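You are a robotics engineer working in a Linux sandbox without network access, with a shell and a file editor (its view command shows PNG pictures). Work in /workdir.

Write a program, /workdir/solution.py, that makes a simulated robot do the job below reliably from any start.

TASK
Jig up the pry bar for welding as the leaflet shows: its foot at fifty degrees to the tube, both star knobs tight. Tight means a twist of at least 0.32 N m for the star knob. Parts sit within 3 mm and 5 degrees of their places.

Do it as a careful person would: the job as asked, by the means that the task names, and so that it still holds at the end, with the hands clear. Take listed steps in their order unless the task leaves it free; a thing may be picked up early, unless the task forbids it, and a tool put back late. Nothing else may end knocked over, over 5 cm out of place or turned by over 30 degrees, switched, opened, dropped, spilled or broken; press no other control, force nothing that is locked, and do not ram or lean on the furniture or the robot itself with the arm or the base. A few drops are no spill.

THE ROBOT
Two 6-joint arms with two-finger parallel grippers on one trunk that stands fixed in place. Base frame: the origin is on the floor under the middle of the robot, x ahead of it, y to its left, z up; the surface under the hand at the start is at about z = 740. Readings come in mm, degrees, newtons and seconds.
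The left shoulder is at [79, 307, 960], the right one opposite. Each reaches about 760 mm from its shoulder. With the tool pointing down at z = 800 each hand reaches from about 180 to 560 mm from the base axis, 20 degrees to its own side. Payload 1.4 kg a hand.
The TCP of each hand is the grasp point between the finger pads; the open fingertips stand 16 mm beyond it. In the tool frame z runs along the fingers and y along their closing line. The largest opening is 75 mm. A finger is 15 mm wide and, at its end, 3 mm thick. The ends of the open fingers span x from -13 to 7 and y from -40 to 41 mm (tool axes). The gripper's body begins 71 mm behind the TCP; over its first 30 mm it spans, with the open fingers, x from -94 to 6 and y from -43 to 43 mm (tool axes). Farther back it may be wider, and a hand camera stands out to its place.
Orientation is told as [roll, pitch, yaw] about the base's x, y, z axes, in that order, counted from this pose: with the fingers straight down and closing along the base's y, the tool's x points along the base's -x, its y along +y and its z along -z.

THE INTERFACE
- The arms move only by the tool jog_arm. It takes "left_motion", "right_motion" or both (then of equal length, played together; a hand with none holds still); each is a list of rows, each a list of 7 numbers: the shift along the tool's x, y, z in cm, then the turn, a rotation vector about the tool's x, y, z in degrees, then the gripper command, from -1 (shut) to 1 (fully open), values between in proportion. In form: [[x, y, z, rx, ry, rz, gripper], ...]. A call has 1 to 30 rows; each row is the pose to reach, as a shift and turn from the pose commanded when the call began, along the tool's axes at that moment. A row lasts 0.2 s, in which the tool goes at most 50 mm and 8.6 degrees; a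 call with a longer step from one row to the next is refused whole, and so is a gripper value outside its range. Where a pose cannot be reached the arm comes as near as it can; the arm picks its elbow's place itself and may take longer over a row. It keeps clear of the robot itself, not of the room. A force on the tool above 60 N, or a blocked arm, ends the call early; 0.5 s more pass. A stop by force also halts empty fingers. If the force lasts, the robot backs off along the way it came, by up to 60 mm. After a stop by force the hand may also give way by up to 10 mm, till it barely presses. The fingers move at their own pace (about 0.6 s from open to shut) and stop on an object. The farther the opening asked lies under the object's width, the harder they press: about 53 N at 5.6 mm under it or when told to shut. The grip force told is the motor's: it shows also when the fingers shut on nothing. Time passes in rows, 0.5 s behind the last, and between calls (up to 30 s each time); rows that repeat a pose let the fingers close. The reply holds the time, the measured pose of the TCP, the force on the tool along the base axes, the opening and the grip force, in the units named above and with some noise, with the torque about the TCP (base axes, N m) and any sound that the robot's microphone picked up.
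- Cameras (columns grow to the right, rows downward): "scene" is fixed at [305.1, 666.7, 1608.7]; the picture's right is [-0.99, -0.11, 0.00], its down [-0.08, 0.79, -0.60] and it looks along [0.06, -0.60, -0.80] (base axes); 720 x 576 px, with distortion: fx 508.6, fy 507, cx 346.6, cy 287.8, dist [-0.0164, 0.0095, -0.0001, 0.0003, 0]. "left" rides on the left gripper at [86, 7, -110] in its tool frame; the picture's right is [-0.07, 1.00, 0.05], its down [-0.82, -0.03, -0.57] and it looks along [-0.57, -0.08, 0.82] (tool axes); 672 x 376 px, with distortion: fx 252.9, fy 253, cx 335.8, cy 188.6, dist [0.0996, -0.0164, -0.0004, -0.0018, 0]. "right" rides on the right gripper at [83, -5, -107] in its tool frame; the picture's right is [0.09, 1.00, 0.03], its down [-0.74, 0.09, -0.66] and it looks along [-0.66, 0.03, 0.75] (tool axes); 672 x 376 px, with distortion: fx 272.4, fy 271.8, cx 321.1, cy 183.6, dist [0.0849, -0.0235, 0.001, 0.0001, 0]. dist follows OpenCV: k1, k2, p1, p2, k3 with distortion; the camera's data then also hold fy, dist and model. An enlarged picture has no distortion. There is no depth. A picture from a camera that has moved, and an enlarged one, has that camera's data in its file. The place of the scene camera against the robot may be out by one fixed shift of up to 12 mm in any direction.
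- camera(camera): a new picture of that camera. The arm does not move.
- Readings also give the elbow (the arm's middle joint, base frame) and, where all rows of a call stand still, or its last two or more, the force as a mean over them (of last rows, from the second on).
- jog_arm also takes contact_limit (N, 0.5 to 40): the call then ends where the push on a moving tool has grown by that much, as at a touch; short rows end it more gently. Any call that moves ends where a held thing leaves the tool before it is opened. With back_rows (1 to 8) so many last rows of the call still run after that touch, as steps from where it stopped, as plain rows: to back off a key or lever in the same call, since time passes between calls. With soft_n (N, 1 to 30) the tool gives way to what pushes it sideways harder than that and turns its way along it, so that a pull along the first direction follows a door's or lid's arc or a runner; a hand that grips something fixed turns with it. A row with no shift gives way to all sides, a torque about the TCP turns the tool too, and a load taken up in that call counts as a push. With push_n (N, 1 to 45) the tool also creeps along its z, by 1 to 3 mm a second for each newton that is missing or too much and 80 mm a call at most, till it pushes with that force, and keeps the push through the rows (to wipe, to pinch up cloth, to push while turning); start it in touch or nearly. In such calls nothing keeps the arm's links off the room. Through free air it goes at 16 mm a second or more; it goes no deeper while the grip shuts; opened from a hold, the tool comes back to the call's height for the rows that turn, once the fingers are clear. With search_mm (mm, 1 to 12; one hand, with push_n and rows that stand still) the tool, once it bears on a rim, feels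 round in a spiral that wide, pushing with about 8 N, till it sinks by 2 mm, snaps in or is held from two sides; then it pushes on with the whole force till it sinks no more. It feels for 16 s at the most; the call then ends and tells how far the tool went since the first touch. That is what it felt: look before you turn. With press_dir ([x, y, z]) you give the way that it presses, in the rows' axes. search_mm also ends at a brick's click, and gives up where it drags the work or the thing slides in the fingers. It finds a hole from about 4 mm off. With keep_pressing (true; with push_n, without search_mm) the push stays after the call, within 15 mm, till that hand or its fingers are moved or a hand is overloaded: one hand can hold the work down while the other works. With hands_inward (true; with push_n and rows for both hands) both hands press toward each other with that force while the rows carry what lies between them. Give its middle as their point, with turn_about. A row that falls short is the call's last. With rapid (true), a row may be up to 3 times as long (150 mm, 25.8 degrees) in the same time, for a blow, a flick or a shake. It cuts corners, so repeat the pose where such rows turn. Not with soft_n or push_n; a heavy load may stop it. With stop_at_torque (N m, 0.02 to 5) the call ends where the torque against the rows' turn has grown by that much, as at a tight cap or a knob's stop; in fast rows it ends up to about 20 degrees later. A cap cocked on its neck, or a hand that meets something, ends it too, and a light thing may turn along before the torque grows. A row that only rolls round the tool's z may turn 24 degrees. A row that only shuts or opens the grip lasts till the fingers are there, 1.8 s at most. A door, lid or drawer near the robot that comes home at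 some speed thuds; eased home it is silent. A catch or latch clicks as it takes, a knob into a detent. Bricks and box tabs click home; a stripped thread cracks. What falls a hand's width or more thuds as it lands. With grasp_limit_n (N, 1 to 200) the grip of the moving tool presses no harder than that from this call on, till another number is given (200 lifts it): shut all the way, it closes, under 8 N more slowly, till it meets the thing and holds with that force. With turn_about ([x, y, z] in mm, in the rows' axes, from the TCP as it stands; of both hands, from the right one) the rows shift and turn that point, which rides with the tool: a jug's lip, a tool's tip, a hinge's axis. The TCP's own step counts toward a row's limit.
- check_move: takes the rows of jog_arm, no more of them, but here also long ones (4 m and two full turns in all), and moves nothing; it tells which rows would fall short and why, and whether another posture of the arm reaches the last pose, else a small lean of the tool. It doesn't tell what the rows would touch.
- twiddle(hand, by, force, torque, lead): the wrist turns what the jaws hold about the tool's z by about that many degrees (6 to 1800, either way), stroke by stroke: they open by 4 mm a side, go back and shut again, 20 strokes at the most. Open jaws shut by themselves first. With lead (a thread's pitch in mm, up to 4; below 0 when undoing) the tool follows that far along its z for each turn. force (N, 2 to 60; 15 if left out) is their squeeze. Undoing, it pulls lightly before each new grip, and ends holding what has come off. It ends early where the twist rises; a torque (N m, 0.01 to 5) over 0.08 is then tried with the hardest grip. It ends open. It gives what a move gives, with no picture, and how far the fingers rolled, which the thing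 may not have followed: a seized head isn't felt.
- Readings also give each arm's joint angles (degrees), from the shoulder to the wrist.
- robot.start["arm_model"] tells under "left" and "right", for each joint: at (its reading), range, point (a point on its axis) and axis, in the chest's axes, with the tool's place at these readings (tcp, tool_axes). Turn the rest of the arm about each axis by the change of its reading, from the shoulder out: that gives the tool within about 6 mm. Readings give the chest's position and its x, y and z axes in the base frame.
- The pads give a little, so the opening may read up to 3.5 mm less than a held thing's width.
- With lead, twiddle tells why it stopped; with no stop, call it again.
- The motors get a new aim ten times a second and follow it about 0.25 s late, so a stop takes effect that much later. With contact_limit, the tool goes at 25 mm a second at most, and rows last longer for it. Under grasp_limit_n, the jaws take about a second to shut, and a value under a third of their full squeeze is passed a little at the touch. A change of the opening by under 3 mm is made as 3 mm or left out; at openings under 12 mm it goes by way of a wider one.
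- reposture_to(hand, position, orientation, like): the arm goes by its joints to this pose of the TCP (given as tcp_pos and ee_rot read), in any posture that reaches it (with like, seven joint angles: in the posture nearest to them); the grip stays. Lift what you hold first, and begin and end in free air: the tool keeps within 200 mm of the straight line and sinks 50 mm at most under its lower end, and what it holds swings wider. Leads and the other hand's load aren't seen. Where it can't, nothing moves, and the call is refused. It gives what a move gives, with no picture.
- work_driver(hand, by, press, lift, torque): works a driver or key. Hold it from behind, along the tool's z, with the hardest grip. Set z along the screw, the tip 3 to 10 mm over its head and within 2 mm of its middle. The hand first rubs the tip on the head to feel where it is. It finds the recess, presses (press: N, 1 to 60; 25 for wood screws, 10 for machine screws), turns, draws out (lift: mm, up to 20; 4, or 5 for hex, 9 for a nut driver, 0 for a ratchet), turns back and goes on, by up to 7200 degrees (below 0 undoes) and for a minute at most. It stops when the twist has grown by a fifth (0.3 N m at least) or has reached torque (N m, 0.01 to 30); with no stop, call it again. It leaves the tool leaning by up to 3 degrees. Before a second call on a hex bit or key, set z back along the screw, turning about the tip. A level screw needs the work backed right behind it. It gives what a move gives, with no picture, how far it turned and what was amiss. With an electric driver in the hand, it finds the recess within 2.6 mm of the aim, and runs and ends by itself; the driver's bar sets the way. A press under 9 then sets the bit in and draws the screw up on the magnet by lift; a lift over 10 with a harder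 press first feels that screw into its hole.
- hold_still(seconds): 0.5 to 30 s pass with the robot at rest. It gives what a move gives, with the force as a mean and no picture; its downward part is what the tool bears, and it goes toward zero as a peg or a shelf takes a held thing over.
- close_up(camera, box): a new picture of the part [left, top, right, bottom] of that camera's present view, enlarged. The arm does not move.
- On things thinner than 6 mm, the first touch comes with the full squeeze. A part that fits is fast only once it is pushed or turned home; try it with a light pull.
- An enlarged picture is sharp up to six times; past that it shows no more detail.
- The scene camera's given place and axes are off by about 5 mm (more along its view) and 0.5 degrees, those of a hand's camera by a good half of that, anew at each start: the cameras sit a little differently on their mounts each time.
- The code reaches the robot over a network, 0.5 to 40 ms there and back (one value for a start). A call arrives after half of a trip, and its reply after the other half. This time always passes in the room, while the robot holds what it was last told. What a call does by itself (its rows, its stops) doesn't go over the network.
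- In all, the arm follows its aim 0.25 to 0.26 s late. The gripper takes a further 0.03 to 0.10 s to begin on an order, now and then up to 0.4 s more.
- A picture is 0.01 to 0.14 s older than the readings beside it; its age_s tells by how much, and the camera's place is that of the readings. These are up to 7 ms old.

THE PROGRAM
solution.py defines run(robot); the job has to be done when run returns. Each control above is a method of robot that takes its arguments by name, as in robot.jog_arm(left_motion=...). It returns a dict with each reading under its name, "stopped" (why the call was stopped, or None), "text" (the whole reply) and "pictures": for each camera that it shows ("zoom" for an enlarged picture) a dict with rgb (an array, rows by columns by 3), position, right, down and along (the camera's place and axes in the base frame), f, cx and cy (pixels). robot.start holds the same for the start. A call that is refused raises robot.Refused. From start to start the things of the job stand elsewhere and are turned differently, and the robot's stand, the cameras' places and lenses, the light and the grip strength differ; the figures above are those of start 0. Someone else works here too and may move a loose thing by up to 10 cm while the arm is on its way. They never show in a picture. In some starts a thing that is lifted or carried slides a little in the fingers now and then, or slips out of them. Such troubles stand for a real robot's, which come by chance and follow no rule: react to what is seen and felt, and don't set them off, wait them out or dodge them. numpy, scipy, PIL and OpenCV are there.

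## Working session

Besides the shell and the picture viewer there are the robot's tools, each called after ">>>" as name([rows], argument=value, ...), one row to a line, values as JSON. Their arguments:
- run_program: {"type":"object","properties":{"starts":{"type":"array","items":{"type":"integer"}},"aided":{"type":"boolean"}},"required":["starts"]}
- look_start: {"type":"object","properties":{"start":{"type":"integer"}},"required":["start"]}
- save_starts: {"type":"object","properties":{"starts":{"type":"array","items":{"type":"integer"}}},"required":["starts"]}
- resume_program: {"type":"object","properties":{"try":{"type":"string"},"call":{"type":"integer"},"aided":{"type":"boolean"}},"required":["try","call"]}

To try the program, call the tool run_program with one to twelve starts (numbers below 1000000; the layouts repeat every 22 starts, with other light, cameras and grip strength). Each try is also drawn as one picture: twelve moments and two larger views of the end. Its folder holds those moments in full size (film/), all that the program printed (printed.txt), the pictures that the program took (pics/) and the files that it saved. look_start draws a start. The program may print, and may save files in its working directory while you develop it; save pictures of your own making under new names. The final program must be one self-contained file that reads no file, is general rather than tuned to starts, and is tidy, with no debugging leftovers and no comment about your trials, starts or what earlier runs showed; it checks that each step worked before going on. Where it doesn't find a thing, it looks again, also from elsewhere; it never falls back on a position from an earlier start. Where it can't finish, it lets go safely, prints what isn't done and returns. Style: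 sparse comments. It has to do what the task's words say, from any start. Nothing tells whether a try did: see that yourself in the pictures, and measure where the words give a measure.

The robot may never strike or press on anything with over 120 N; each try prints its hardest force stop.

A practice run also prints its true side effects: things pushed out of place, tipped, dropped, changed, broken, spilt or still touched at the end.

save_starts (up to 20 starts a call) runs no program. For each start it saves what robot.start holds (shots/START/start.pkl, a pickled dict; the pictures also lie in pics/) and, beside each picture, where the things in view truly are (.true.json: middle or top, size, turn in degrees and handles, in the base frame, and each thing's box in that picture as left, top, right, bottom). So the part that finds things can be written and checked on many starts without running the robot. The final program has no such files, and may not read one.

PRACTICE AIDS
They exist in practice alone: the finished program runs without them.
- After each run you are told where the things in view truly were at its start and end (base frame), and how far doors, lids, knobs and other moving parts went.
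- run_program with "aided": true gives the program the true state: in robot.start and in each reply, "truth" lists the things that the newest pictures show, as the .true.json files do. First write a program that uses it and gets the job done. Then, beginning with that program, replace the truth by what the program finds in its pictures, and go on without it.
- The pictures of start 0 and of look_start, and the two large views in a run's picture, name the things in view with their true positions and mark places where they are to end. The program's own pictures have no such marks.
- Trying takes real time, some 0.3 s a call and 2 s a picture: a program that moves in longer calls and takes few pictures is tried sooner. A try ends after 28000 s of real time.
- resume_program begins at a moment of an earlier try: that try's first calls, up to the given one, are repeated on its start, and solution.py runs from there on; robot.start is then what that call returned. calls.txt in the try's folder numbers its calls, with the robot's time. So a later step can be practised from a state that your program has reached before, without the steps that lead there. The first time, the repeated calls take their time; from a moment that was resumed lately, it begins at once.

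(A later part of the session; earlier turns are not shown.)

View /workdir/pics/m1.png

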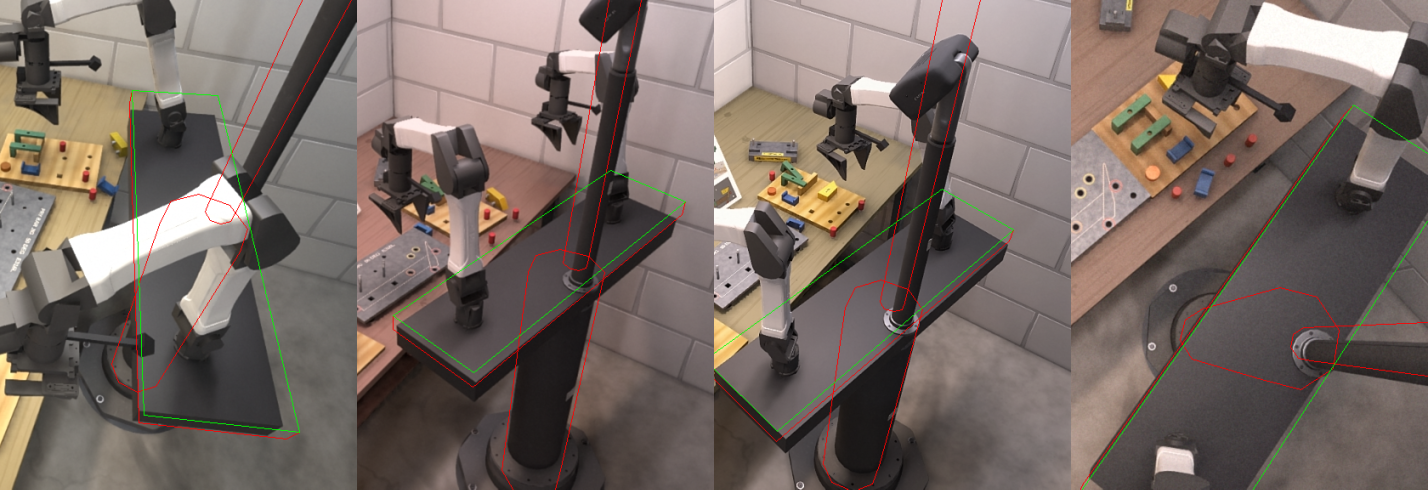

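```bash
cd /workdir && ls -la . src dev runs | head -100
```

```text
.:
total 40
drwxr-xr-x  8 agent agent 4096 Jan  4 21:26 .
drwxr-xr-x 22 root  root  4096 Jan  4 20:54 ..
drwxr-xr-x  3 agent agent 4096 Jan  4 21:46 dev
drwxr-xr-x  2 agent agent 4096 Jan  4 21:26 pics
drwxr-xr-x 11 agent agent 4096 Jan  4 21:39 runs
drwxr-xr-x 33 agent agent 4096 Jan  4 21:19 shots
-rw-r--r--  1 agent agent 1171 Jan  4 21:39 solution.py
drwxr-xr-x  2 agent agent 4096 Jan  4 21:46 src
drwxr-xr-x  3 agent agent 4096 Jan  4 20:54 start0

dev:
total 60
drwxr-xr-x 3 agent agent 4096 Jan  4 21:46 .
drwxr-xr-x 8 agent agent 4096 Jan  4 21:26 ..
drwxr-xr-x 2 agent agent 4096 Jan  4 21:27 __pycache__
-rw-r--r-- 1 agent agent 1329 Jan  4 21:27 basic.py
-rw-r--r-- 1 agent agent 3341 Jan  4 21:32 cal0.py
-rw-r--r-- 1 agent agent 1099 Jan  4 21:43 grip0.py
-rw-r--r-- 1 agent agent  397 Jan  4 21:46 lib.py
-rw-r--r-- 1 agent agent 1484 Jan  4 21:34 marks0.py
-rw-r--r-- 1 agent agent 3324 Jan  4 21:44 meas0.py
-rw-r--r-- 1 agent agent  764 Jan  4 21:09 mont.py
-rw-r--r-- 1 agent agent 1375 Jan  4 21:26 rec.py
-rw-r--r-- 1 agent agent  955 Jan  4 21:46 t1.py
-rw-r--r-- 1 agent agent 1122 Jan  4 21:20 truth.py
-rw-r--r-- 1 agent agent 5352 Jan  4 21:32 v0.py

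runs:
total 44
drwxr-xr-x 11 agent agent 4096 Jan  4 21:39 .
drwxr-xr-x  8 agent agent 4096 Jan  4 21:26 ..
drwxr-xr-x  4 agent agent 4096 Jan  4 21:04 001_start0
drwxr-xr-x  4 agent agent 4096 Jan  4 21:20 004_start1
drwxr-xr-x  4 agent agent 4096 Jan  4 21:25 005_start0
drwxr-xr-x  4 agent agent 4096 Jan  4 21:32 006_start0
drwxr-xr-x  4 agent agent 4096 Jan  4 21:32 006_start13
drwxr-xr-x  4 agent agent 4096 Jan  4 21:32 006_start9
drwxr-xr-x  4 agent agent 4096 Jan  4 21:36 007_start13
drwxr-xr-x  4 agent agent 4096 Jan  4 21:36 007_start2
drwxr-xr-x  4 agent agent 4096 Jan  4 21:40 008_start9

src:
total 28
drwxr-xr-x 2 agent agent  4096 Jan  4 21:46 .
drwxr-xr-x 8 agent agent  4096 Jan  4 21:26 ..
-rw-r--r-- 1 agent agent  4629 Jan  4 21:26 a_geom.py
-rw-r--r-- 1 agent agent 11573 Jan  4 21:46 b_shapes.py
```

```bash
cd /workdir && cat src/a_geom.py src/b_shapes.py
```

```text
import itertools

import cv2
import numpy as np
from scipy import ndimage
from scipy.spatial import ConvexHull, cKDTree
from scipy.spatial.transform import Rotation

X, Y, Z = np.eye(3)


# ---------------------------------------------------------------- geometry

def unit(v):
    v = np.asarray(v, float)
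    return v / np.maximum(np.linalg.norm(v, axis=-1, keepdims=True), 1e-12)


def norm(v):
    return np.linalg.norm(v, axis=-1)


def rot(vector_deg):
    return Rotation.from_rotvec(np.asarray(vector_deg, float), degrees=True).as_matrix()


def rotvec(matrix):
    return Rotation.from_matrix(matrix[..., :3, :3]).as_rotvec(degrees=True)


def pose(p=(0, 0, 0), R=np.eye(3)):
    p, R = np.asarray(p, float), np.asarray(R, float)
    T = np.zeros(np.broadcast_shapes(p.shape[:-1], R.shape[:-2]) + (4, 4))
    T[..., :3, :3], T[..., :3, 3], T[..., 3, 3] = R, p, 1
    return T


def inv(T):
    Rt = np.swapaxes(T[..., :3, :3], -1, -2)
    return pose(-(Rt @ T[..., :3, 3:])[..., 0], Rt)


def apply(T, points):
    points = np.asarray(points, float)
    if T.ndim == 2:
        return points @ T[:3, :3].T + T[:3, 3]
    return points @ np.swapaxes(T[..., :3, :3], -1, -2) + T[..., None, :3, 3]


def shifted(T, shift):
    return pose(T[..., :3, 3] + shift, T[..., :3, :3])


def turned(T, vector_deg, about):
    return pose(about) @ pose(R=rot(vector_deg)) @ pose(-np.asarray(about, float)) @ T


def spin(angle):
    return pose(R=rot(np.multiply.outer(angle, Z)))


def blend(A, B, t):
    t = np.asarray(t, float)[..., None]
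    return pose(A[:3, 3] + t * (B[:3, 3] - A[:3, 3]), A[:3, :3] @ rot(t * rotvec(inv(A) @ B)))


def gap(A, B):
    """Distance and angle between two poses."""
    return norm(A[..., :3, 3] - B[..., :3, 3]), norm(rotvec(inv(A) @ B))


def angle_between(a, b):
    return np.degrees(np.arccos(np.clip((unit(a) * unit(b)).sum(-1), -1, 1)))


def align(a, b):
    """Shortest turn, as a rotation vector, that takes direction a to b."""
    axis = np.cross(a, b)
    if norm(axis) < 1e-9:
        axis = np.cross(a, X if abs(unit(a)[0]) < 0.9 else Y)
    return unit(axis) * angle_between(a, b)


def heading(v):
    return np.degrees(np.arctan2(v[..., 1], v[..., 0]))


def wrap(angle, period=360.0):
    return (angle + period / 2) % period - period / 2


def circle(radius, count=24, centre=(0, 0)):
    a = np.arange(count) * 2 * np.pi / count
    return np.c_[np.cos(a), np.sin(a)] * np.reshape(radius, (-1, 1)) + centre


def at_height(xy, z=0.0):
    xy = np.asarray(xy, float)
    return np.concatenate([xy, np.full(xy.shape[:-1] + (1,), float(z))], -1)


# -------------------------------------------------------------- kinematics

SHOULDER, UPPER_ARM, FOREARM, FOREARM_BEND, WRIST = 20.0, 264.0, 252.24, 13.76, 74.0
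TOOL = np.array([44.0, 0.0, 166.3])
LOW = np.array([-148.0, -88, 2, -88, -88, -118])
HIGH = np.array([148.0, 118, 175, 88, 88, 118])


def link_frames(base, q):
    """Frames of the six joints and the tool for joint angles in this file's convention."""
    q = np.asarray(q, float)
    bend = np.radians(FOREARM_BEND)
    chain = [(base, Z), (SHOULDER * X, Y), (UPPER_ARM * Z, Y),
             (FOREARM * np.array([-np.sin(bend), 0, np.cos(bend)]), Y), (WRIST * Z, X), (0 * Z, Z)]
    T, frames = np.eye(4), []
    for i, (offset, axis) in enumerate(chain):
        T = T @ pose(offset, rot(q[..., i, None] * axis))
        frames.append(T)
    return frames + [T @ pose(TOOL)]


def forward(base, q):
    return link_frames(base, q)[-1]


def inverse(base, T):
    """Joint angles for tool poses, and their least distance from a joint's end in degrees."""
    R = T[..., :3, :3]
    w = T[..., :3, 3] - R @ TOOL - base
    pan = np.arctan2(w[..., 1], w[..., 0])
    out = np.stack([np.cos(pan), np.sin(pan), 0 * pan], -1)
    side = np.cross(Z, out)
    pitch = np.arctan2((R[..., 2] * out).sum(-1), R[..., 2, 2]) % (2 * np.pi)
    swing = -np.arcsin(np.clip((R[..., 2] * side).sum(-1), -1, 1))
    roll = np.arctan2((R[..., 0] * side).sum(-1), (R[..., 1] * side).sum(-1))
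    r = norm(w[..., :2]) - SHOULDER - WRIST * np.sin(pitch)
    h = w[..., 2] - WRIST * np.cos(pitch)
    cosine = (r * r + h * h - UPPER_ARM ** 2 - FOREARM ** 2) / (2 * UPPER_ARM * FOREARM)
    fold = np.arccos(np.clip(cosine, -1, 1))
    lift = np.arctan2(r, h) - np.arctan2(FOREARM * np.sin(fold), UPPER_ARM + FOREARM * np.cos(fold))
    elbow = fold + np.radians(FOREARM_BEND)
    q = np.degrees(np.stack([pan, lift, elbow, pitch - lift - elbow, swing, roll], -1))
    spare = UPPER_ARM + FOREARM - np.hypot(r, h)
    return q, np.minimum(np.minimum(q - LOW, HIGH - q).min(-1), spare / 2)


# ------------------------------------------------------------------ shapes

class Body:
    """A union of convex solids, each given as its corners and its face planes."""

    def __init__(self, solids=()):
        self.solids = list(solids)
        self.low = np.array([c.min(0) for c, _ in self.solids]).reshape(-1, 3)
        self.high = np.array([c.max(0) for c, _ in self.solids]).reshape(-1, 3)

    @staticmethod
    def of(*clouds):
        hulls = [ConvexHull(cloud) for cloud in clouds]
        return Body((h.points[h.vertices], np.unique(h.equations.round(6), axis=0)) for h in hulls)

    def __add__(self, other):
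        return Body(self.solids + other.solids)

    def moved(self, T):
        back = inv(T)
        return Body((apply(T, corners), planes @ back) for corners, planes in self.solids)

    def between(self, a, b, radius):
        """The solids that come near the line from a to b."""
        line = a + np.linspace(0, 1, 60)[:, None, None] ** 2 * (b - a)
        near = norm(line - np.clip(line, self.low, self.high)).min(0) < radius
        return Body(s for s, keep in zip(self.solids, near) if keep)

    def distance(self, points, limit=40.0):
        """Distance of each point from the body, below zero inside it, told up to the limit."""
        flat = np.reshape(points, (-1, 3))
        result = np.full(len(flat), float(limit))
        if self.solids:
            close = np.flatnonzero(flat[:, 2] < self.high[:, 2].max() + limit)
            x, y, z = np.ascontiguousarray(flat[close].T)
            for (_, planes), low, high in zip(self.solids, self.low - limit, self.high + limit):
                i = np.flatnonzero((y > low[1]) & (y < high[1]))
                i = close[i[(x[i] > low[0]) & (x[i] < high[0]) & (z[i] > low[2]) & (z[i] < high[2])]]
                if len(i):
                    result[i] = np.minimum(result[i], (planes[:, :3] @ flat[i].T + planes[:, 3:]).max(0))
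        return result.reshape(np.shape(points)[:-1])

    def hides(self, points, eye, shrink=0.15):
        if not self.solids or not len(points):
            return np.zeros(len(points), bool)
        planes = np.concatenate([p for _, p in self.solids])
        first = np.cumsum([0] + [len(p) for _, p in self.solids[:-1]])
        a = planes[:, :3] @ points.T + planes[:, 3:] + shrink
        rate = a - (planes[:, :3] @ eye + planes[:, 3] + shrink)[:, None]
        t = a / np.where(np.abs(rate) < 1e-9, -1e-9, rate)
        enter = np.maximum.reduceat(np.where(rate > 1e-9, t, 0), first)
        leave = np.minimum.reduceat(np.where(rate > 1e-9, 1, t), first)
        return (np.maximum(enter, 0) < np.minimum(leave, 1)).any(0)


def prism(outline, z0, z1):
    return np.vstack([at_height(outline, z0), at_height(outline, z1)])


def box(xs, ys, zs):
    return np.array(list(itertools.product(xs, ys, zs)), float)


def lathe(profile, centre=(0, 0), count=28):
    return np.vstack([at_height(circle(r, count, centre), z) for r, z in profile])


def rod(a, b, radius):
    a, b = np.asarray(a, float), np.asarray(b, float)
    return apply(pose(a, rot(align(Z, b - a))), prism(circle(radius * 1.08, 8), 0, norm(b - a)))


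def along(path, step):
    """Points along a polyline, with the line's direction and the length that each stands for."""
    path, rows = np.asarray(path, float), []
    for a, b in zip(path, path[1:]):
        count = max(1, round(norm(b - a) / step))
        rows += [(a + (i + 0.5) / count * (b - a), unit(b - a), norm(b - a) / count) for i in range(count)]
    return [np.array(column) for column in zip(*rows)]


def loop(outline):
    return np.vstack([outline, outline[:1]])


class Shape:
    """A thing's solids, and the edges by which a camera knows it."""

    def __init__(self, painted, plain=(), holes=(), scale=1.0, step=2.5):
        painted, plain = [c * scale for c in painted], [c * scale for c in plain]
        self.paint = Body.of(*painted)
        self.body = self.paint + Body.of(*plain)
        self.corners = np.vstack([c for c, _ in self.body.solids])
        self.centre = (self.paint.low.min(0) + self.paint.high.max(0)) / 2
        self.radius = norm(self.corners - self.centre).max()
        edges = []
        for k, cloud in enumerate(painted + plain):
            hull = ConvexHull(cloud)
            normals = hull.equations[:, :3]
            for (i, corner), j in np.ndenumerate(hull.neighbors):
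                if i < j and normals[i] @ normals[j] < 0.9999:
                    ends = cloud[np.delete(hull.simplices[i], corner)]
                    edges += [(*row, normals[i], normals[j], k < len(painted)) for row in zip(*along(ends, step))]
        P, D, _, N, _, _ = (np.array(column) for column in zip(*edges))
        probes = circle(0.2, 144)[1::2] @ np.stack([N, np.cross(D, N)], 1) + P[:, None]
        buried = (self.body.distance(probes, 1) < 0).sum(1)
        edges = [e for e, count in zip(edges, buried) if count not in (36, 72)]
        for outline, z, facing in holes:
            rim = loop(at_height(outline, z) * scale)
            edges += [(*row, facing * Z, facing * Z, True) for row in zip(*along(rim, step))]
        self.points, self.tangents, self.lengths, self.left, self.right, self.tinted = (
            np.array(column) for column in zip(*edges))
        fold = (self.left * self.right).sum(1)
        self.rounded = (fold > 0.9) & (fold < 0.9999)

    def visible(self, eye):
        """The edge points seen from the eye, and for those on the outline the outward direction."""
        ray = eye - self.points
        left, right = (self.left * ray).sum(1) > 0, (self.right * ray).sum(1) > 0
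        i = np.flatnonzero((left != right) | (left & ~self.rounded))
        i = i[~self.body.hides(self.points[i], eye)]
        outward = unit(np.cross(self.tangents[i], ray[i]))
        outward *= np.sign((outward * (self.left[i] + self.right[i])).sum(1, keepdims=True))
        outline = left[i] != right[i]
        beyond = self.points[i] + outward - unit(ray[i]) * 2 * self.radius
        outline[outline] = ~self.paint.hides(beyond[outline], eye)
        return i, outward * outline[:, None]


# The jig at its drawn size, in mm. The origin is the middle of the plate's top, the lettering at +y.
PLATE_TOP, STUD_TOP = 24.0, 60.0
PIN_HOLES = [(-182.8, -48), (87.7, -89.2), (154.45, -33.9)]
SADDLE_HOLES = [(-125, -48), (-35, -48)]
CHILL_HOLE = (30, -48)
BLOCK_HOLES = [(86, 4), (120, 16)]
SPARE_HOLES = [(-175, 60), (30, 60), (170, -75)]
HEEL_HOLES = [(-125, 30), (-35, 30)]
STUDS = [(-125, -6), (-35, -6)]
HOLES = at_height(PIN_HOLES + SADDLE_HOLES + [CHILL_HOLE] + BLOCK_HOLES + SPARE_HOLES + HEEL_HOLES)

SQUARE = np.array([(-1.0, -1), (1, -1), (1, 1), (-1, 1)])
BLOCK_OUTLINE = np.array([(-14, -18), (50.5, -18), (76.2, 12.6), (-14, 23)])
TUBE_OUTLINE = np.array([(-202, -20), (61.2, -20), (94.8, 20), (-202, 20)])
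FOOT_OUTLINE = np.array([(4.0, 0), (0, -4), (0, -16), (8, -24), (39, -24), (126, -2.5), (126, 0)])


def plate_marks():
    """Points, directions and widths of the lines painted on the plate."""
    rings = [(c, 12.2) for c in PIN_HOLES] + [(CHILL_HOLE, 11.7)] + [(c, 10.7) for c in BLOCK_HOLES]
    lines = [(loop(circle(r / np.cos(np.pi / 20), 20, c)), 2.0) for c, r in rings]
    lines += [([(121, -28), (-172, -28), (-172, -68), (88, -68)], 1.2), ([(87.7, -73), (166.7, 21.2)], 1.2),
              ([(168, 17.6), (129.6, -59.7), (109.8, -83.6), (100, -84.3)], 1.2)]
    lines += [([(x, 76.5), (x, 88)], 2.3) for x in (-138.4, -127.4, -101.7, -78.7, -53.6, -1.1, 10.5, 47, 84.3)]
    lines += [([(x, y), (x + 6, y)], 1.9) for x in (12.3, 48.8) for y in (77.6, 82.4, 86.9)]
    sampled = [along(at_height(path), 3.5) for path, _ in lines]
    P, D = np.vstack([s[0] for s in sampled]), np.vstack([s[1] for s in sampled])
    widths = np.concatenate([np.full(len(s[0]), width) for s, (_, width) in zip(sampled, lines)])
    on_plate = P[:, 1] > -98
    return P[on_plate], D[on_plate], widths[on_plate]


MARK_POINTS, MARK_TANGENTS, MARK_WIDTHS = plate_marks()


def plate_body(scale):
    studs = [prism(circle(4.2, 8, c), 0, STUD_TOP) * scale for c in STUDS]
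    return Body.of(box((-200, 200), (-100, 100), (-12, 0)) * scale, *studs)


def part_shapes(scale):
    def peg(radius, length, centre=(0, 0)):
        return lathe([(radius, 0), (radius, 1.2 - length), (radius - 1.2, -length)], centre, 20)

    wall = np.array([(x, y, z) for x in (-14, 14) for y, z in ((20.5, 0), (28, 0), (28, 28), (23.5, 28), (20.5, 23))])
    arc = np.radians(np.arange(-30, 31, 7.5))
    lobe = np.c_[np.cos(arc), np.sin(arc)] * (17.4 + 1.6 * np.cos(6 * arc))[:, None]
    star = [apply(spin(a), prism(np.vstack([lobe, -lobe]), 7, 21)) for a in (0, 60, 120)]
    return {
        "pin": Shape([lathe([(9.3, 0), (10, 0.7), (10, 31), (9, 32)])], [peg(6, 13)], scale=scale),
        "chill": Shape([prism(circle(16, 32), 0, 15)], [peg(6, 12)], scale=scale),
        "saddle": Shape([box((-14, 14), (-28, 28), (0, 15)), wall, wall * (1, -1, 1)],
                        [np.vstack([at_height(7 * SQUARE), at_height(6.3 * SQUARE, -12)])], scale=scale),
        "block": Shape([prism(BLOCK_OUTLINE, 0, 26)], [peg(6, 12), peg(6, 12, (34, 12))], scale=scale, step=3),
        "tube": Shape([prism(TUBE_OUTLINE, 0, 20)], holes=[(circle(10.8), 20, 1), (circle(10.8), 0, -1)],
                      scale=scale, step=4),
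        "sleeve": Shape([lathe([(9, 0), (10, 1), (10, 33), (9, 34)])],
                        holes=[(circle(7.2), 34, 1), (circle(7.2), 0, -1)], scale=scale),
        "foot": Shape([prism(FOOT_OUTLINE, 0, 44)],
                      holes=[(circle(7.5, 20, (21, -12)), 44, 1), (circle(7.5, 20, (21, -12)), 0, -1)],
                      scale=scale, step=3),
        "strap": Shape([box((-11, 11), (-54, 44), (35, 45)), box((-11, 11), (28, 44), (0, 45))],
                       [peg(4, 7, (0, 36))], [(circle(5, 16), 45, 1), (circle(5, 16), 35, -1)], scale, 3),
        "knob": Shape(star, [prism(circle(8, 20), 0, 7)], [(circle(4.5, 16), 21, 1), (circle(4.5, 16), 0, -1)], scale),
    }


def jig_board_shape(scale):
    bores = [circle(7.5, 12, c) for c in ((-123, 68), (-123, 13), (-123, -42), (-45, -19), (-33, -53))]
    return Shape([box((-160, 160), (-105, 105), (0, 18))], [box((34, 50), (-100, 19), (18, 53))],
                 [(bore, 18, 1) for bore in bores], scale, 6)


def bar_board_shape(stretch=1.0):
    rails = [box((x - 8, x + 8), (19, 93), (12, 24)) for x in (-108, 108)]
    return Shape([box((-160, 160), (-105, 105), (0, 12))], rails, scale=stretch, step=6)


# The hand in its tool frame; a finger's y counts from the face of its pad.
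FINGER_OUTLINE = np.array([(6, 16), (-5.5, 16), (-30, -11), (-57, -38), (-94, -50), (-94, -64), (6, -64)])


def finger_faces(z):
    return np.interp(z, (-64, -51, -11, 16), (4, 3, 0.7, 0)), np.interp(z, (-64, -51, -11, 16), (24, 24, 7.5, 3))


def finger_solid(*outline):
    return np.array([(x, y, z) for x, z in outline for y in finger_faces(z)])


FINGER = [finger_solid((6, 16), (-5.5, 16), (-30, -11), (6, -11)),
          finger_solid((6, -11), (-30, -11), (-70, -51), (6, -51)),
          finger_solid((6, -51), (-57, -39), (-94, -50), (-94, -64), (6, -64))]
FINGERS = [Body.of(*[cloud * (1, side, 1) for cloud in FINGER]) for side in (1, -1)]
PALM = Body.of(box((-94, 6), (-43, 43), (-86, -59)))
SHELF = Body.of(box((-80, 160), (-450, 450), (850, 893)), rod((0, 0, 0), (0, 0, 850), 90))
MAST = Body.of(rod((-20, 0, 893), (-20, 0, 1700), 28))


def jaws(width):
    return FINGERS[0].moved(pose(Y * width / 2)) + FINGERS[1].moved(pose(-Y * width / 2)) + PALM
```

```bash
cd /workdir && cat dev/lib.py dev/rec.py dev/basic.py dev/v0.py dev/cal0.py dev/truth.py; cat solution.py
```

```text
import os; os.environ.setdefault('OMP_NUM_THREADS','1'); os.environ.setdefault('OPENBLAS_NUM_THREADS','1')
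import sys,glob,pickle,time; sys.path.insert(0,'/workdir/dev')
for _f in sorted(glob.glob('/workdir/src/*.py')): exec(compile(open(_f).read(),_f,'exec'))
from rec import load,rdir
from mont import mont,rd
from truth import truth
np.set_printoptions(precision=2,suppress=True,linewidth=200)
import pickle, time, os, numpy as np, cv2
class Rec:
    """Wraps the robot and appends every call with its reply to rec.pkl (pictures as png)."""
    def __init__(s, robot):
        s._r=robot; s.start=robot.start; s.Refused=robot.Refused; s._f=open('rec.pkl','wb'); s.n=0; s.real=0
        s._put('start',{},robot.start)
    def _put(s,name,kw,r):
        if isinstance(r,dict):
            r=dict(r); r['pictures']={k:dict(p,rgb=cv2.imencode('.png',p['rgb'])[1]) for k,p in r.get('pictures',{}).items()}
        pickle.dump((name,kw,r),s._f); s._f.flush()
    def __getattr__(s,name):
        fn=getattr(s._r,name)
        def call(**kw):
            s.n+=1; t=time.time()
            try: r=fn(**kw)
            except s.Refused as e:
                s._put(name,kw,'REFUSED '+str(e)); raise
            s.real+=time.time()-t
            s._put(name,kw,r); s.last=r; return r
        return call
def load(d, decode=True):
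    out=[]
    with open(os.path.join(d,'rec.pkl'),'rb') as f:
        while True:
            try: name,kw,r=pickle.load(f)
            except (EOFError,pickle.UnpicklingError): break
            if decode and isinstance(r,dict):
                for p in r['pictures'].values(): p['rgb']=cv2.imdecode(p['rgb'],1)
            out.append((name,kw,r))
    return out
def rdir(n):
    import glob
    return glob.glob('/workdir/runs/%03d_*'%int(n))[0]
exec(open('/workdir/src/a_geom.py').read())
def conv(side,j):
    j=np.delete(np.array(j,float),2); s=1 if side=='right' else -1
    return np.array([s*j[0],j[1],j[2],j[3],s*(j[4]-90),s*j[5]])
def readT(r,side): return pose(r[side+'_tcp_pos'],Rotation.from_euler('xyz',r[side+'_ee_rot'],degrees=True).as_matrix()@np.diag([-1,1,-1.]))
BASE={'left':np.array([60,300,960.]),'right':np.array([60,-300,960.])}
class A:
    def __init__(s,robot,side):
        s.r=robot; s.side=side; s.base=BASE[side]; s.cmd=readT(robot.start,side); s.g=1; s.last=robot.start
    def rows(s,Ts,**kw):
        for i in range(0,len(Ts),30):
            D=inv(s.cmd)@Ts[i:i+30]
            rows=np.c_[D[:,:3,3]/10,rotvec(D),np.full(len(D),s.g)].tolist()
            s.last=s.r.jog_arm(**{s.side+'_motion':rows},**kw); s.cmd=Ts[i:i+30][-1]
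        return s.last
    def go(s,T,hold=1):
        q0=inverse(s.base,s.cmd)[0]; q1=inverse(s.base,T)[0]
        for n in range(1,200):
            Ts=forward(s.base,q0+np.linspace(0,1,n+1)[:,None]*(q1-q0)); d,a=gap(Ts[:-1],Ts[1:])
            if d.max()<45 and a.max()<8: break
        return s.rows(np.concatenate([Ts[1:]]+[Ts[-1:]]*hold))
def proj(p,P):
    c=(np.asarray(P)-p['position'])@np.c_[p['right'],p['down'],p['along']]
    return c[...,:2]/c[...,2:]*p['f']+[p['cx'],p['cy']]
DOWN=np.diag([-1,1,-1.])
import sys; sys.path.insert(0,'/workdir/dev')
from basic import *
from rec import load
from mont import mont
RINGS=[((-182.6,-48),12.3),((88,-89),12.3),((154.7,-33.7),12.3),((30,-48),11.7),((86,4),11),((120,16),11)]
HOLES=[c for c,r in RINGS]+[(-175,60),(30,60),(170,-75),(-125,30),(-35,30),(-125,-48),(-35,-48)]
FOOT=[(86.6,-74.4),(167.6,22.6),(169.7,21.0),(129.6,-59.7),(109.8,-83.6),(98.5,-84.4)]
def along(poly,step,closed=True):
    poly=np.asarray(poly,float); P=[];D=[]
    for a,b in zip(poly,np.roll(poly,-1,0)) if closed else zip(poly[:-1],poly[1:]):
        n=max(1,round(norm(b-a)/step)); t=(np.arange(n)+.5)/n
        P.append(a+t[:,None]*(b-a)); D.append(np.tile(unit(b-a),(n,1)))
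    return np.concatenate(P),np.concatenate(D)
def marks():
    out=[]
    for c,r in RINGS: out.append((*along(circle(r/np.cos(np.pi/20),20,c),10),2.0))
    out.append((*along([(124,-28),(-172,-28),(-172,-68),(91,-68)],5,False),1.2))
    out.append((*along(FOOT,5),1.2))
    out.append((*along([(-200,-100),(200,-100),(200,100),(-200,100)],8),0))
    for c in HOLES[6:9]: out.append((*along(circle(7.4,12,c),10),0))
    for c in HOLES[9:11]: out.append((*along(circle(5.4,12,c),10),0))
    for c in HOLES[11:]: out.append((*along(np.array([(-1,-1),(1,-1),(1,1),(-1,1)])*8.3+c,5),0))
    return at_height(np.concatenate([o[0] for o in out])),at_height(np.concatenate([o[1] for o in out])),np.concatenate([np.full(len(o[0]),o[2]) for o in out]),np.concatenate([np.full(len(o[0]),i) for i,o in enumerate(out)])
MP,MD,MW,MI=marks()
class View:
    def __init__(s,p):
        s.T=pose(p['position'],Rotation.from_matrix(np.c_[p['right'],p['down'],p['along']]).as_matrix()); s.f=p['f']; s.c=np.array([p['cx'],p['cy']]); s.rgb=p['rgb']; s.b={}
    def project(s,P):
        c=(P-s.T[:3,3])@s.T[:3,:3]; return c[...,:2]/np.maximum(c[...,2:],1)*s.f+s.c
    def inside(s,u,m=2): return (u>=m).all(-1)&(u<np.array(s.rgb.shape[1::-1])-m).all(-1)
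    def sample(s,u,sig):
        if sig not in s.b: s.b[sig]=cv2.GaussianBlur(s.rgb.astype(np.float32),(0,0),sig)
        return cv2.remap(s.b[sig],u.astype(np.float32),None,cv2.INTER_LINEAR,borderMode=cv2.BORDER_REPLICATE)
def search(v,P,D,W,reach):
    u=v.project(P); t=unit(v.project(P+D)-u); n=np.c_[-t[:,1],t[:,0]]
    sig=0.7 if reach<=6 else 1.0
    w=np.abs(((v.project(P+np.cross(Z,D)*W[:,None])-u)*n).sum(1)); w=np.where(W>0,np.maximum(w/2,1.2),0)
    s=np.arange(-reach,reach+.01,.5)
    def g(o):
        q=u[:,None]+(s+o[:,None])[...,None]*n[:,None]
        return v.sample(q+.5*n[:,None],sig)-v.sample(q-.5*n[:,None],sig)
    a,b=g(-w),g(w)
    r=np.where(W[:,None]>0,1.7*np.sqrt(np.maximum(a[...,0],0)*np.maximum(-b[...,0],0)),norm(a))
    pk=np.zeros_like(r,bool); pk[:,1:-1]=(r[:,1:-1]>=r[:,:-2])&(r[:,1:-1]>r[:,2:])
    st=r**2/(r**2+25)
    k=np.clip((pk*st*np.exp(-(s/reach)**2)).argmax(1),1,len(s)-2); i=np.arange(len(P))
    d=s[k]+.25*(r[i,k-1]-r[i,k+1])/np.minimum(r[i,k-1]-2*r[i,k]+r[i,k+1],-1e-6)*pk[i,k]
    return u,n,d,st[i,k]*pk[i,k]*v.inside(u)
def fit(v,T,sc,reaches=(16,10,6,4,3,2),use=None):
    for reach in reaches:
        P=apply(T,MP*sc); u,n,d,w=search(v,P,MD@T[:3,:3].T,MW*sc,reach)
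        w0=w.copy()
        if use is not None: w=w*use
        c=T[:3,3]; G=np.stack([((v.project(P+.01*e)-u)*n).sum(1)/.01 for e in np.eye(3)],1)
        J=np.c_[G,np.cross(P-c,G)*np.pi/180]; x=np.zeros(6)
        for k in (1,.6,.4,.3):
            e=d-J@x; ww=w/(1+(e/(k*reach*.6))**2)**2
            H=J.T@(J*ww[:,None]); x=np.linalg.solve(H+np.diag([.01]*3+[.1]*3),J.T@(ww*d))
        T=shifted(turned(T,x[3:],c),x[:3])
    e=d-J@x
    return T,(w*(np.abs(e)<1))[MW>0].sum(),H,(u+n*d[:,None],n,w0*(np.abs(e)<1.5))
def grab(v,T,sc,tcp):
    R=v.rgb[...,0].astype(np.float32); ridge=cv2.morphologyEx(cv2.GaussianBlur(R,(0,0),.7),cv2.MORPH_TOPHAT,np.ones((7,7)))>20
    L=np.log(cv2.GaussianBlur(v.rgb.max(2).astype(np.float32),(0,0),1.5)+10); dark=cv2.morphologyEx(L,cv2.MORPH_BLACKHAT,np.ones((25,25)))>.7
    def soft(m):
        a=np.exp(-cv2.distanceTransform((~m).astype(np.uint8),cv2.DIST_L2,3)/4); return a-cv2.blur(a,(41,41))
    rng=np.random.default_rng(0); N=12000
    Ts=shifted(turned(T,rng.normal(0,3.2,(N,3)),tcp),rng.normal(0,5,(N,3))); S=0
    for m,P in ((soft(ridge),MP[MW>0][::4]),(soft(dark),at_height(HOLES))):
        S=S+cv2.remap(m,v.project(apply(Ts,P*sc)).astype(np.float32),None,cv2.INTER_NEAREST).mean(1)
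    return max((fit(v,Ts[i],sc) for i in np.argsort(-S)[:6]),key=lambda r:r[1])
if __name__=='__main__':
  import pickle
  for d in sys.argv[1:]:
    L=load(d); pl=[t for t in L[0][2]['truth'] if t['name']=='jig plate'][0]; sc=pl['size'][0]/400
    TP=pose(pl['centre'][:2]+[pl['foot_top_z'][0]+22*sc],rot([0,0,pl['yaw']])); out=[]
    for n,k,r in L:
        if n=='jog_arm': last=r
        if n=='close_up' and k['camera']!='scene':
            side=k['camera']; v=View(r['pictures']['zoom']); Tt=readT(last,side)
            T,score,H,obs=grab(v,TP,sc,Tt[:3,3]); E=inv(Tt)@TP@inv(T)@Tt
            out.append(dict(side=side,Tt=Tt,cam=v.T,T=T,score=score,H=H,obs=obs,f=v.f,c=v.c,F=last[side+'_force'],M=last[side+'_ft_torque']))
            if len(out)%6==0: print(side,int(score),E[:3,3].round(1),rotvec(E).round(1),inverse(BASE[side],Tt)[0].round())
    print(sorted(int(o['score']) for o in out)[:10])
    pickle.dump((TP,sc,out),open(d+'/cal.pkl','wb'))
from v0 import *
import pickle
from scipy.optimize import least_squares
np.set_printoptions(precision=2,suppress=True,linewidth=200)
def grav(base,q):
    F=link_frames(base,q); ms=[(1,[0,0,132],1.4),(2,[-50,0,125],1.0),(3,[-50,0,60],.45),(4,[0,0,5],.4),(5,[0,0,80],.6)]
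    tau=np.zeros(q.shape)
    for j in range(6):
        for k,c,m in ms:
            if k>=j: tau[:,j]+=(np.cross(apply(F[k],[c])[:,0]-F[j][:,:3,3],[0,0,-9.81*m/1000])*(F[j][:,:3,:3]@[Z,Y,Y,Y,X,Z][j])).sum(1)
    return tau
SIG=dict(off=[3]*6,cam=[3]*3+[.4]*3,comp=[1e-3,.3,.3,1,1,1],gain=[2]*6,base=[5]*3+[1]*3,f=[1,3,3],lash=[.5]*6,dirn=[.5]*6,sin=[1]*12,tool=[5]*3+[2]*3)
def solve(d,keys,verbose=False):
    TP,sc,O=pickle.load(open(d+'/cal.pkl','rb'))
    data={}
    for side in BASE:
        o=[x for x in O if x['side']==side]; Tt=np.array([x['Tt'] for x in o]); q=inverse(BASE[side],Tt)[0]
        C=inv(Tt)@np.array([x['cam'] for x in o]); C=pose(C[:,:3,3].mean(0),Rotation.from_matrix(C[:,:3,:3]).mean().as_matrix())
        q=inverse(BASE[side],np.array([x['cam'] for x in o])@inv(C))[0]
        data[side]=(o,q,C,grav(BASE[side],q),np.sign(np.diff(q,axis=0,prepend=q[:1])),[np.array([x['obs'][i] for x in o]) for i in range(3)])
    sig=np.concatenate([[.5,.5,5,.4,.2]]+[SIG[k] for k in keys]*2)
    def unpack(x):
        x=x*sig; i=5; P={}
        for side in BASE:
            P[side]={k:np.zeros(len(v)) for k,v in SIG.items()}
            for k in keys: P[side][k]=x[i:i+len(SIG[k])]; i+=len(SIG[k])
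        return shifted(TP,x[:3])@spin(x[3]),sc*(1+x[4]/100),P
    def cams(side,p):
        o,q,C,tau,dr,_=data[side]; r=np.radians(q)
        qq=q+p['off']+p['comp']*tau+p['gain']/100*(q-q.mean(0))+p['lash']*np.tanh(tau/.03)+p['dirn']*dr+p['sin'][:6]*np.sin(r)+p['sin'][6:]*np.cos(r)
        return pose(BASE[side]+p['base'][:3],rot(p['base'][3:]))@forward(np.zeros(3),qq)@pose(p['tool'][:3],rot(p['tool'][3:]))@C@pose(p['cam'][:3],rot(p['cam'][3:]))
    def px(side,p,Cs,T,s):
        o,_,_,_,_,(u,n,w)=data[side]; c=apply(inv(Cs)@T,MP*s)
        return ((c[...,:2]/c[...,2:]*o[0]['f']*(1+p['f'][0]/100)+o[0]['c']+p['f'][1:]-u)*n).sum(-1)*(w>.6)
    def res(x):
        T,s,P=unpack(x); return np.concatenate([px(side,P[side],cams(side,P[side]),T,s)[data[side][5][2]>.6] for side in BASE]+[x*2])
    r=least_squares(res,np.zeros(len(sig)),loss='soft_l1',max_nfev=25); T,s,P=unpack(r.x); out=[]
    for side in BASE:
        Cs=cams(side,P[side]); C=data[side][2]; Tt=Cs@inv(C); e0=px(side,P[side],Cs,T,s)
        J=np.stack([(px(side,P[side],Tt@pose(e[:3],rot(e[3:]))@C,T,s)-e0)/.01 for e in np.eye(6)*.01],-1)
        E=np.array([np.linalg.lstsq(j,-e,rcond=None)[0] for j,e in zip(J,e0)]); out.append(1.48*np.median(np.abs(E),0))
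    print(d[-7:],'+'.join(keys),'rms %.3f'%np.sqrt(np.mean(np.minimum(r.fun**2,9))),*out,'dz %.1f ds %.2f'%((r.x*sig)[2],(r.x*sig)[4]))
    if verbose:
        for side in BASE: print('   ',side,*[f'{k}{P[side][k]}' for k in keys])
    return T,s,P,{side:cams(side,P[side]) for side in BASE},data
if __name__=='__main__':
  for d in sys.argv[1:]:
    for keys,vb in ((['off','cam'],0),(['off','cam','comp'],1),(['off','cam','comp','f'],0),(['off','cam','comp','dirn','lash'],0),(['off','cam','comp','gain'],0),(['off','cam','comp','base'],0),(['off','cam','comp','f','dirn','lash','gain','base'],1)): solve(d,keys,vb)
import json, glob, os, pickle
def truth(i):
    out=[]
    for c in ('scene','left','right'):
        p=f'/workdir/shots/{i}/pics/000_{c}.true.json'
        if not os.path.exists(p): continue
        for t in json.load(open(p))['things']:
            if not any(o['name']==t['name'] and o['centre']==t['centre'] for o in out): out.append(t)
    return out
if __name__=='__main__':
    ab={'jig plate':'PL','stop pin':'pin','tube saddle':'sad','clamp strap':'str','copper chill block':'chl','angle block':'ang','handle tube':'tub','steel sleeve':'slv','forged bar foot':'foot','star knob':'knb','jig parts board':'JB','bar parts board':'BB'}
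    for i in range(32):
        T=truth(i)
        if not T: continue
        pl=[t for t in T if t['name']=='jig plate'][0]
        z0=pl['foot_top_z'][0]
        print(i,'L',int(pl['size'][0]),'z',int(z0),' '.join('%s(%d,%d,%d y%d%s)'%(ab.get(t['name'],t['name']),*t['centre'][:2],t['centre'][2]-z0,t['yaw'],' T%d'%t['tilt'] if t['tilt'] else '') for t in T if t['name'] not in ('copper chill block','star knob','steel sleeve','jig parts board','bar parts board') or t['tilt']))
import sys; sys.path.insert(0,'/workdir/dev')
from basic import *
from rec import Rec
import pickle
def run(robot):
    robot=Rec(robot); rng=np.random.default_rng(1)
    sc=robot.start['pictures']['scene']; a=A(robot,'left'); out=[]
    off=np.array([-0.65,-0.3,-0.62,2.8,-1.38,-0.65])
    for axis,g in ((Y,1),(X,1),(X,-.467),(X,-1),(unit([0,.0,1]),1)):
        N=200000; P=np.array([450,150,1050])+rng.uniform(-1,1,(N,3))*[120,200,130]; P[:,2]+=50; R=Rotation.random(N,random_state=1).as_matrix()
        d=unit(sc['position']-P); cur=R@axis; R=rot(unit(np.cross(cur,d))*angle_between(cur,d)[:,None])@R
        T=pose(P,R); q,m=inverse(a.base,T); i=m.argmax()
        if m[i]<3: continue
        a.g=g; r=a.go(forward(a.base,q[i]-off),5)
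        for c,hh in (([-10,0,-110],170),([-25,0,-35],70)):
            u=proj(sc,apply(T[i],c)); h=hh*sc['f']/norm(P[i]-sc['position'])
            p=robot.close_up(camera='scene',box=[max(0,u[0]-h*1.25),max(0,u[1]-h),min(720,u[0]+h*1.25),min(576,u[1]+h)])['pictures']['zoom']
            out.append((axis,r['left_width'],T[i],p))
        robot.close_up(camera='left',box=[186,60,486,228])
    pickle.dump(out,open('g.pkl','wb'))
```

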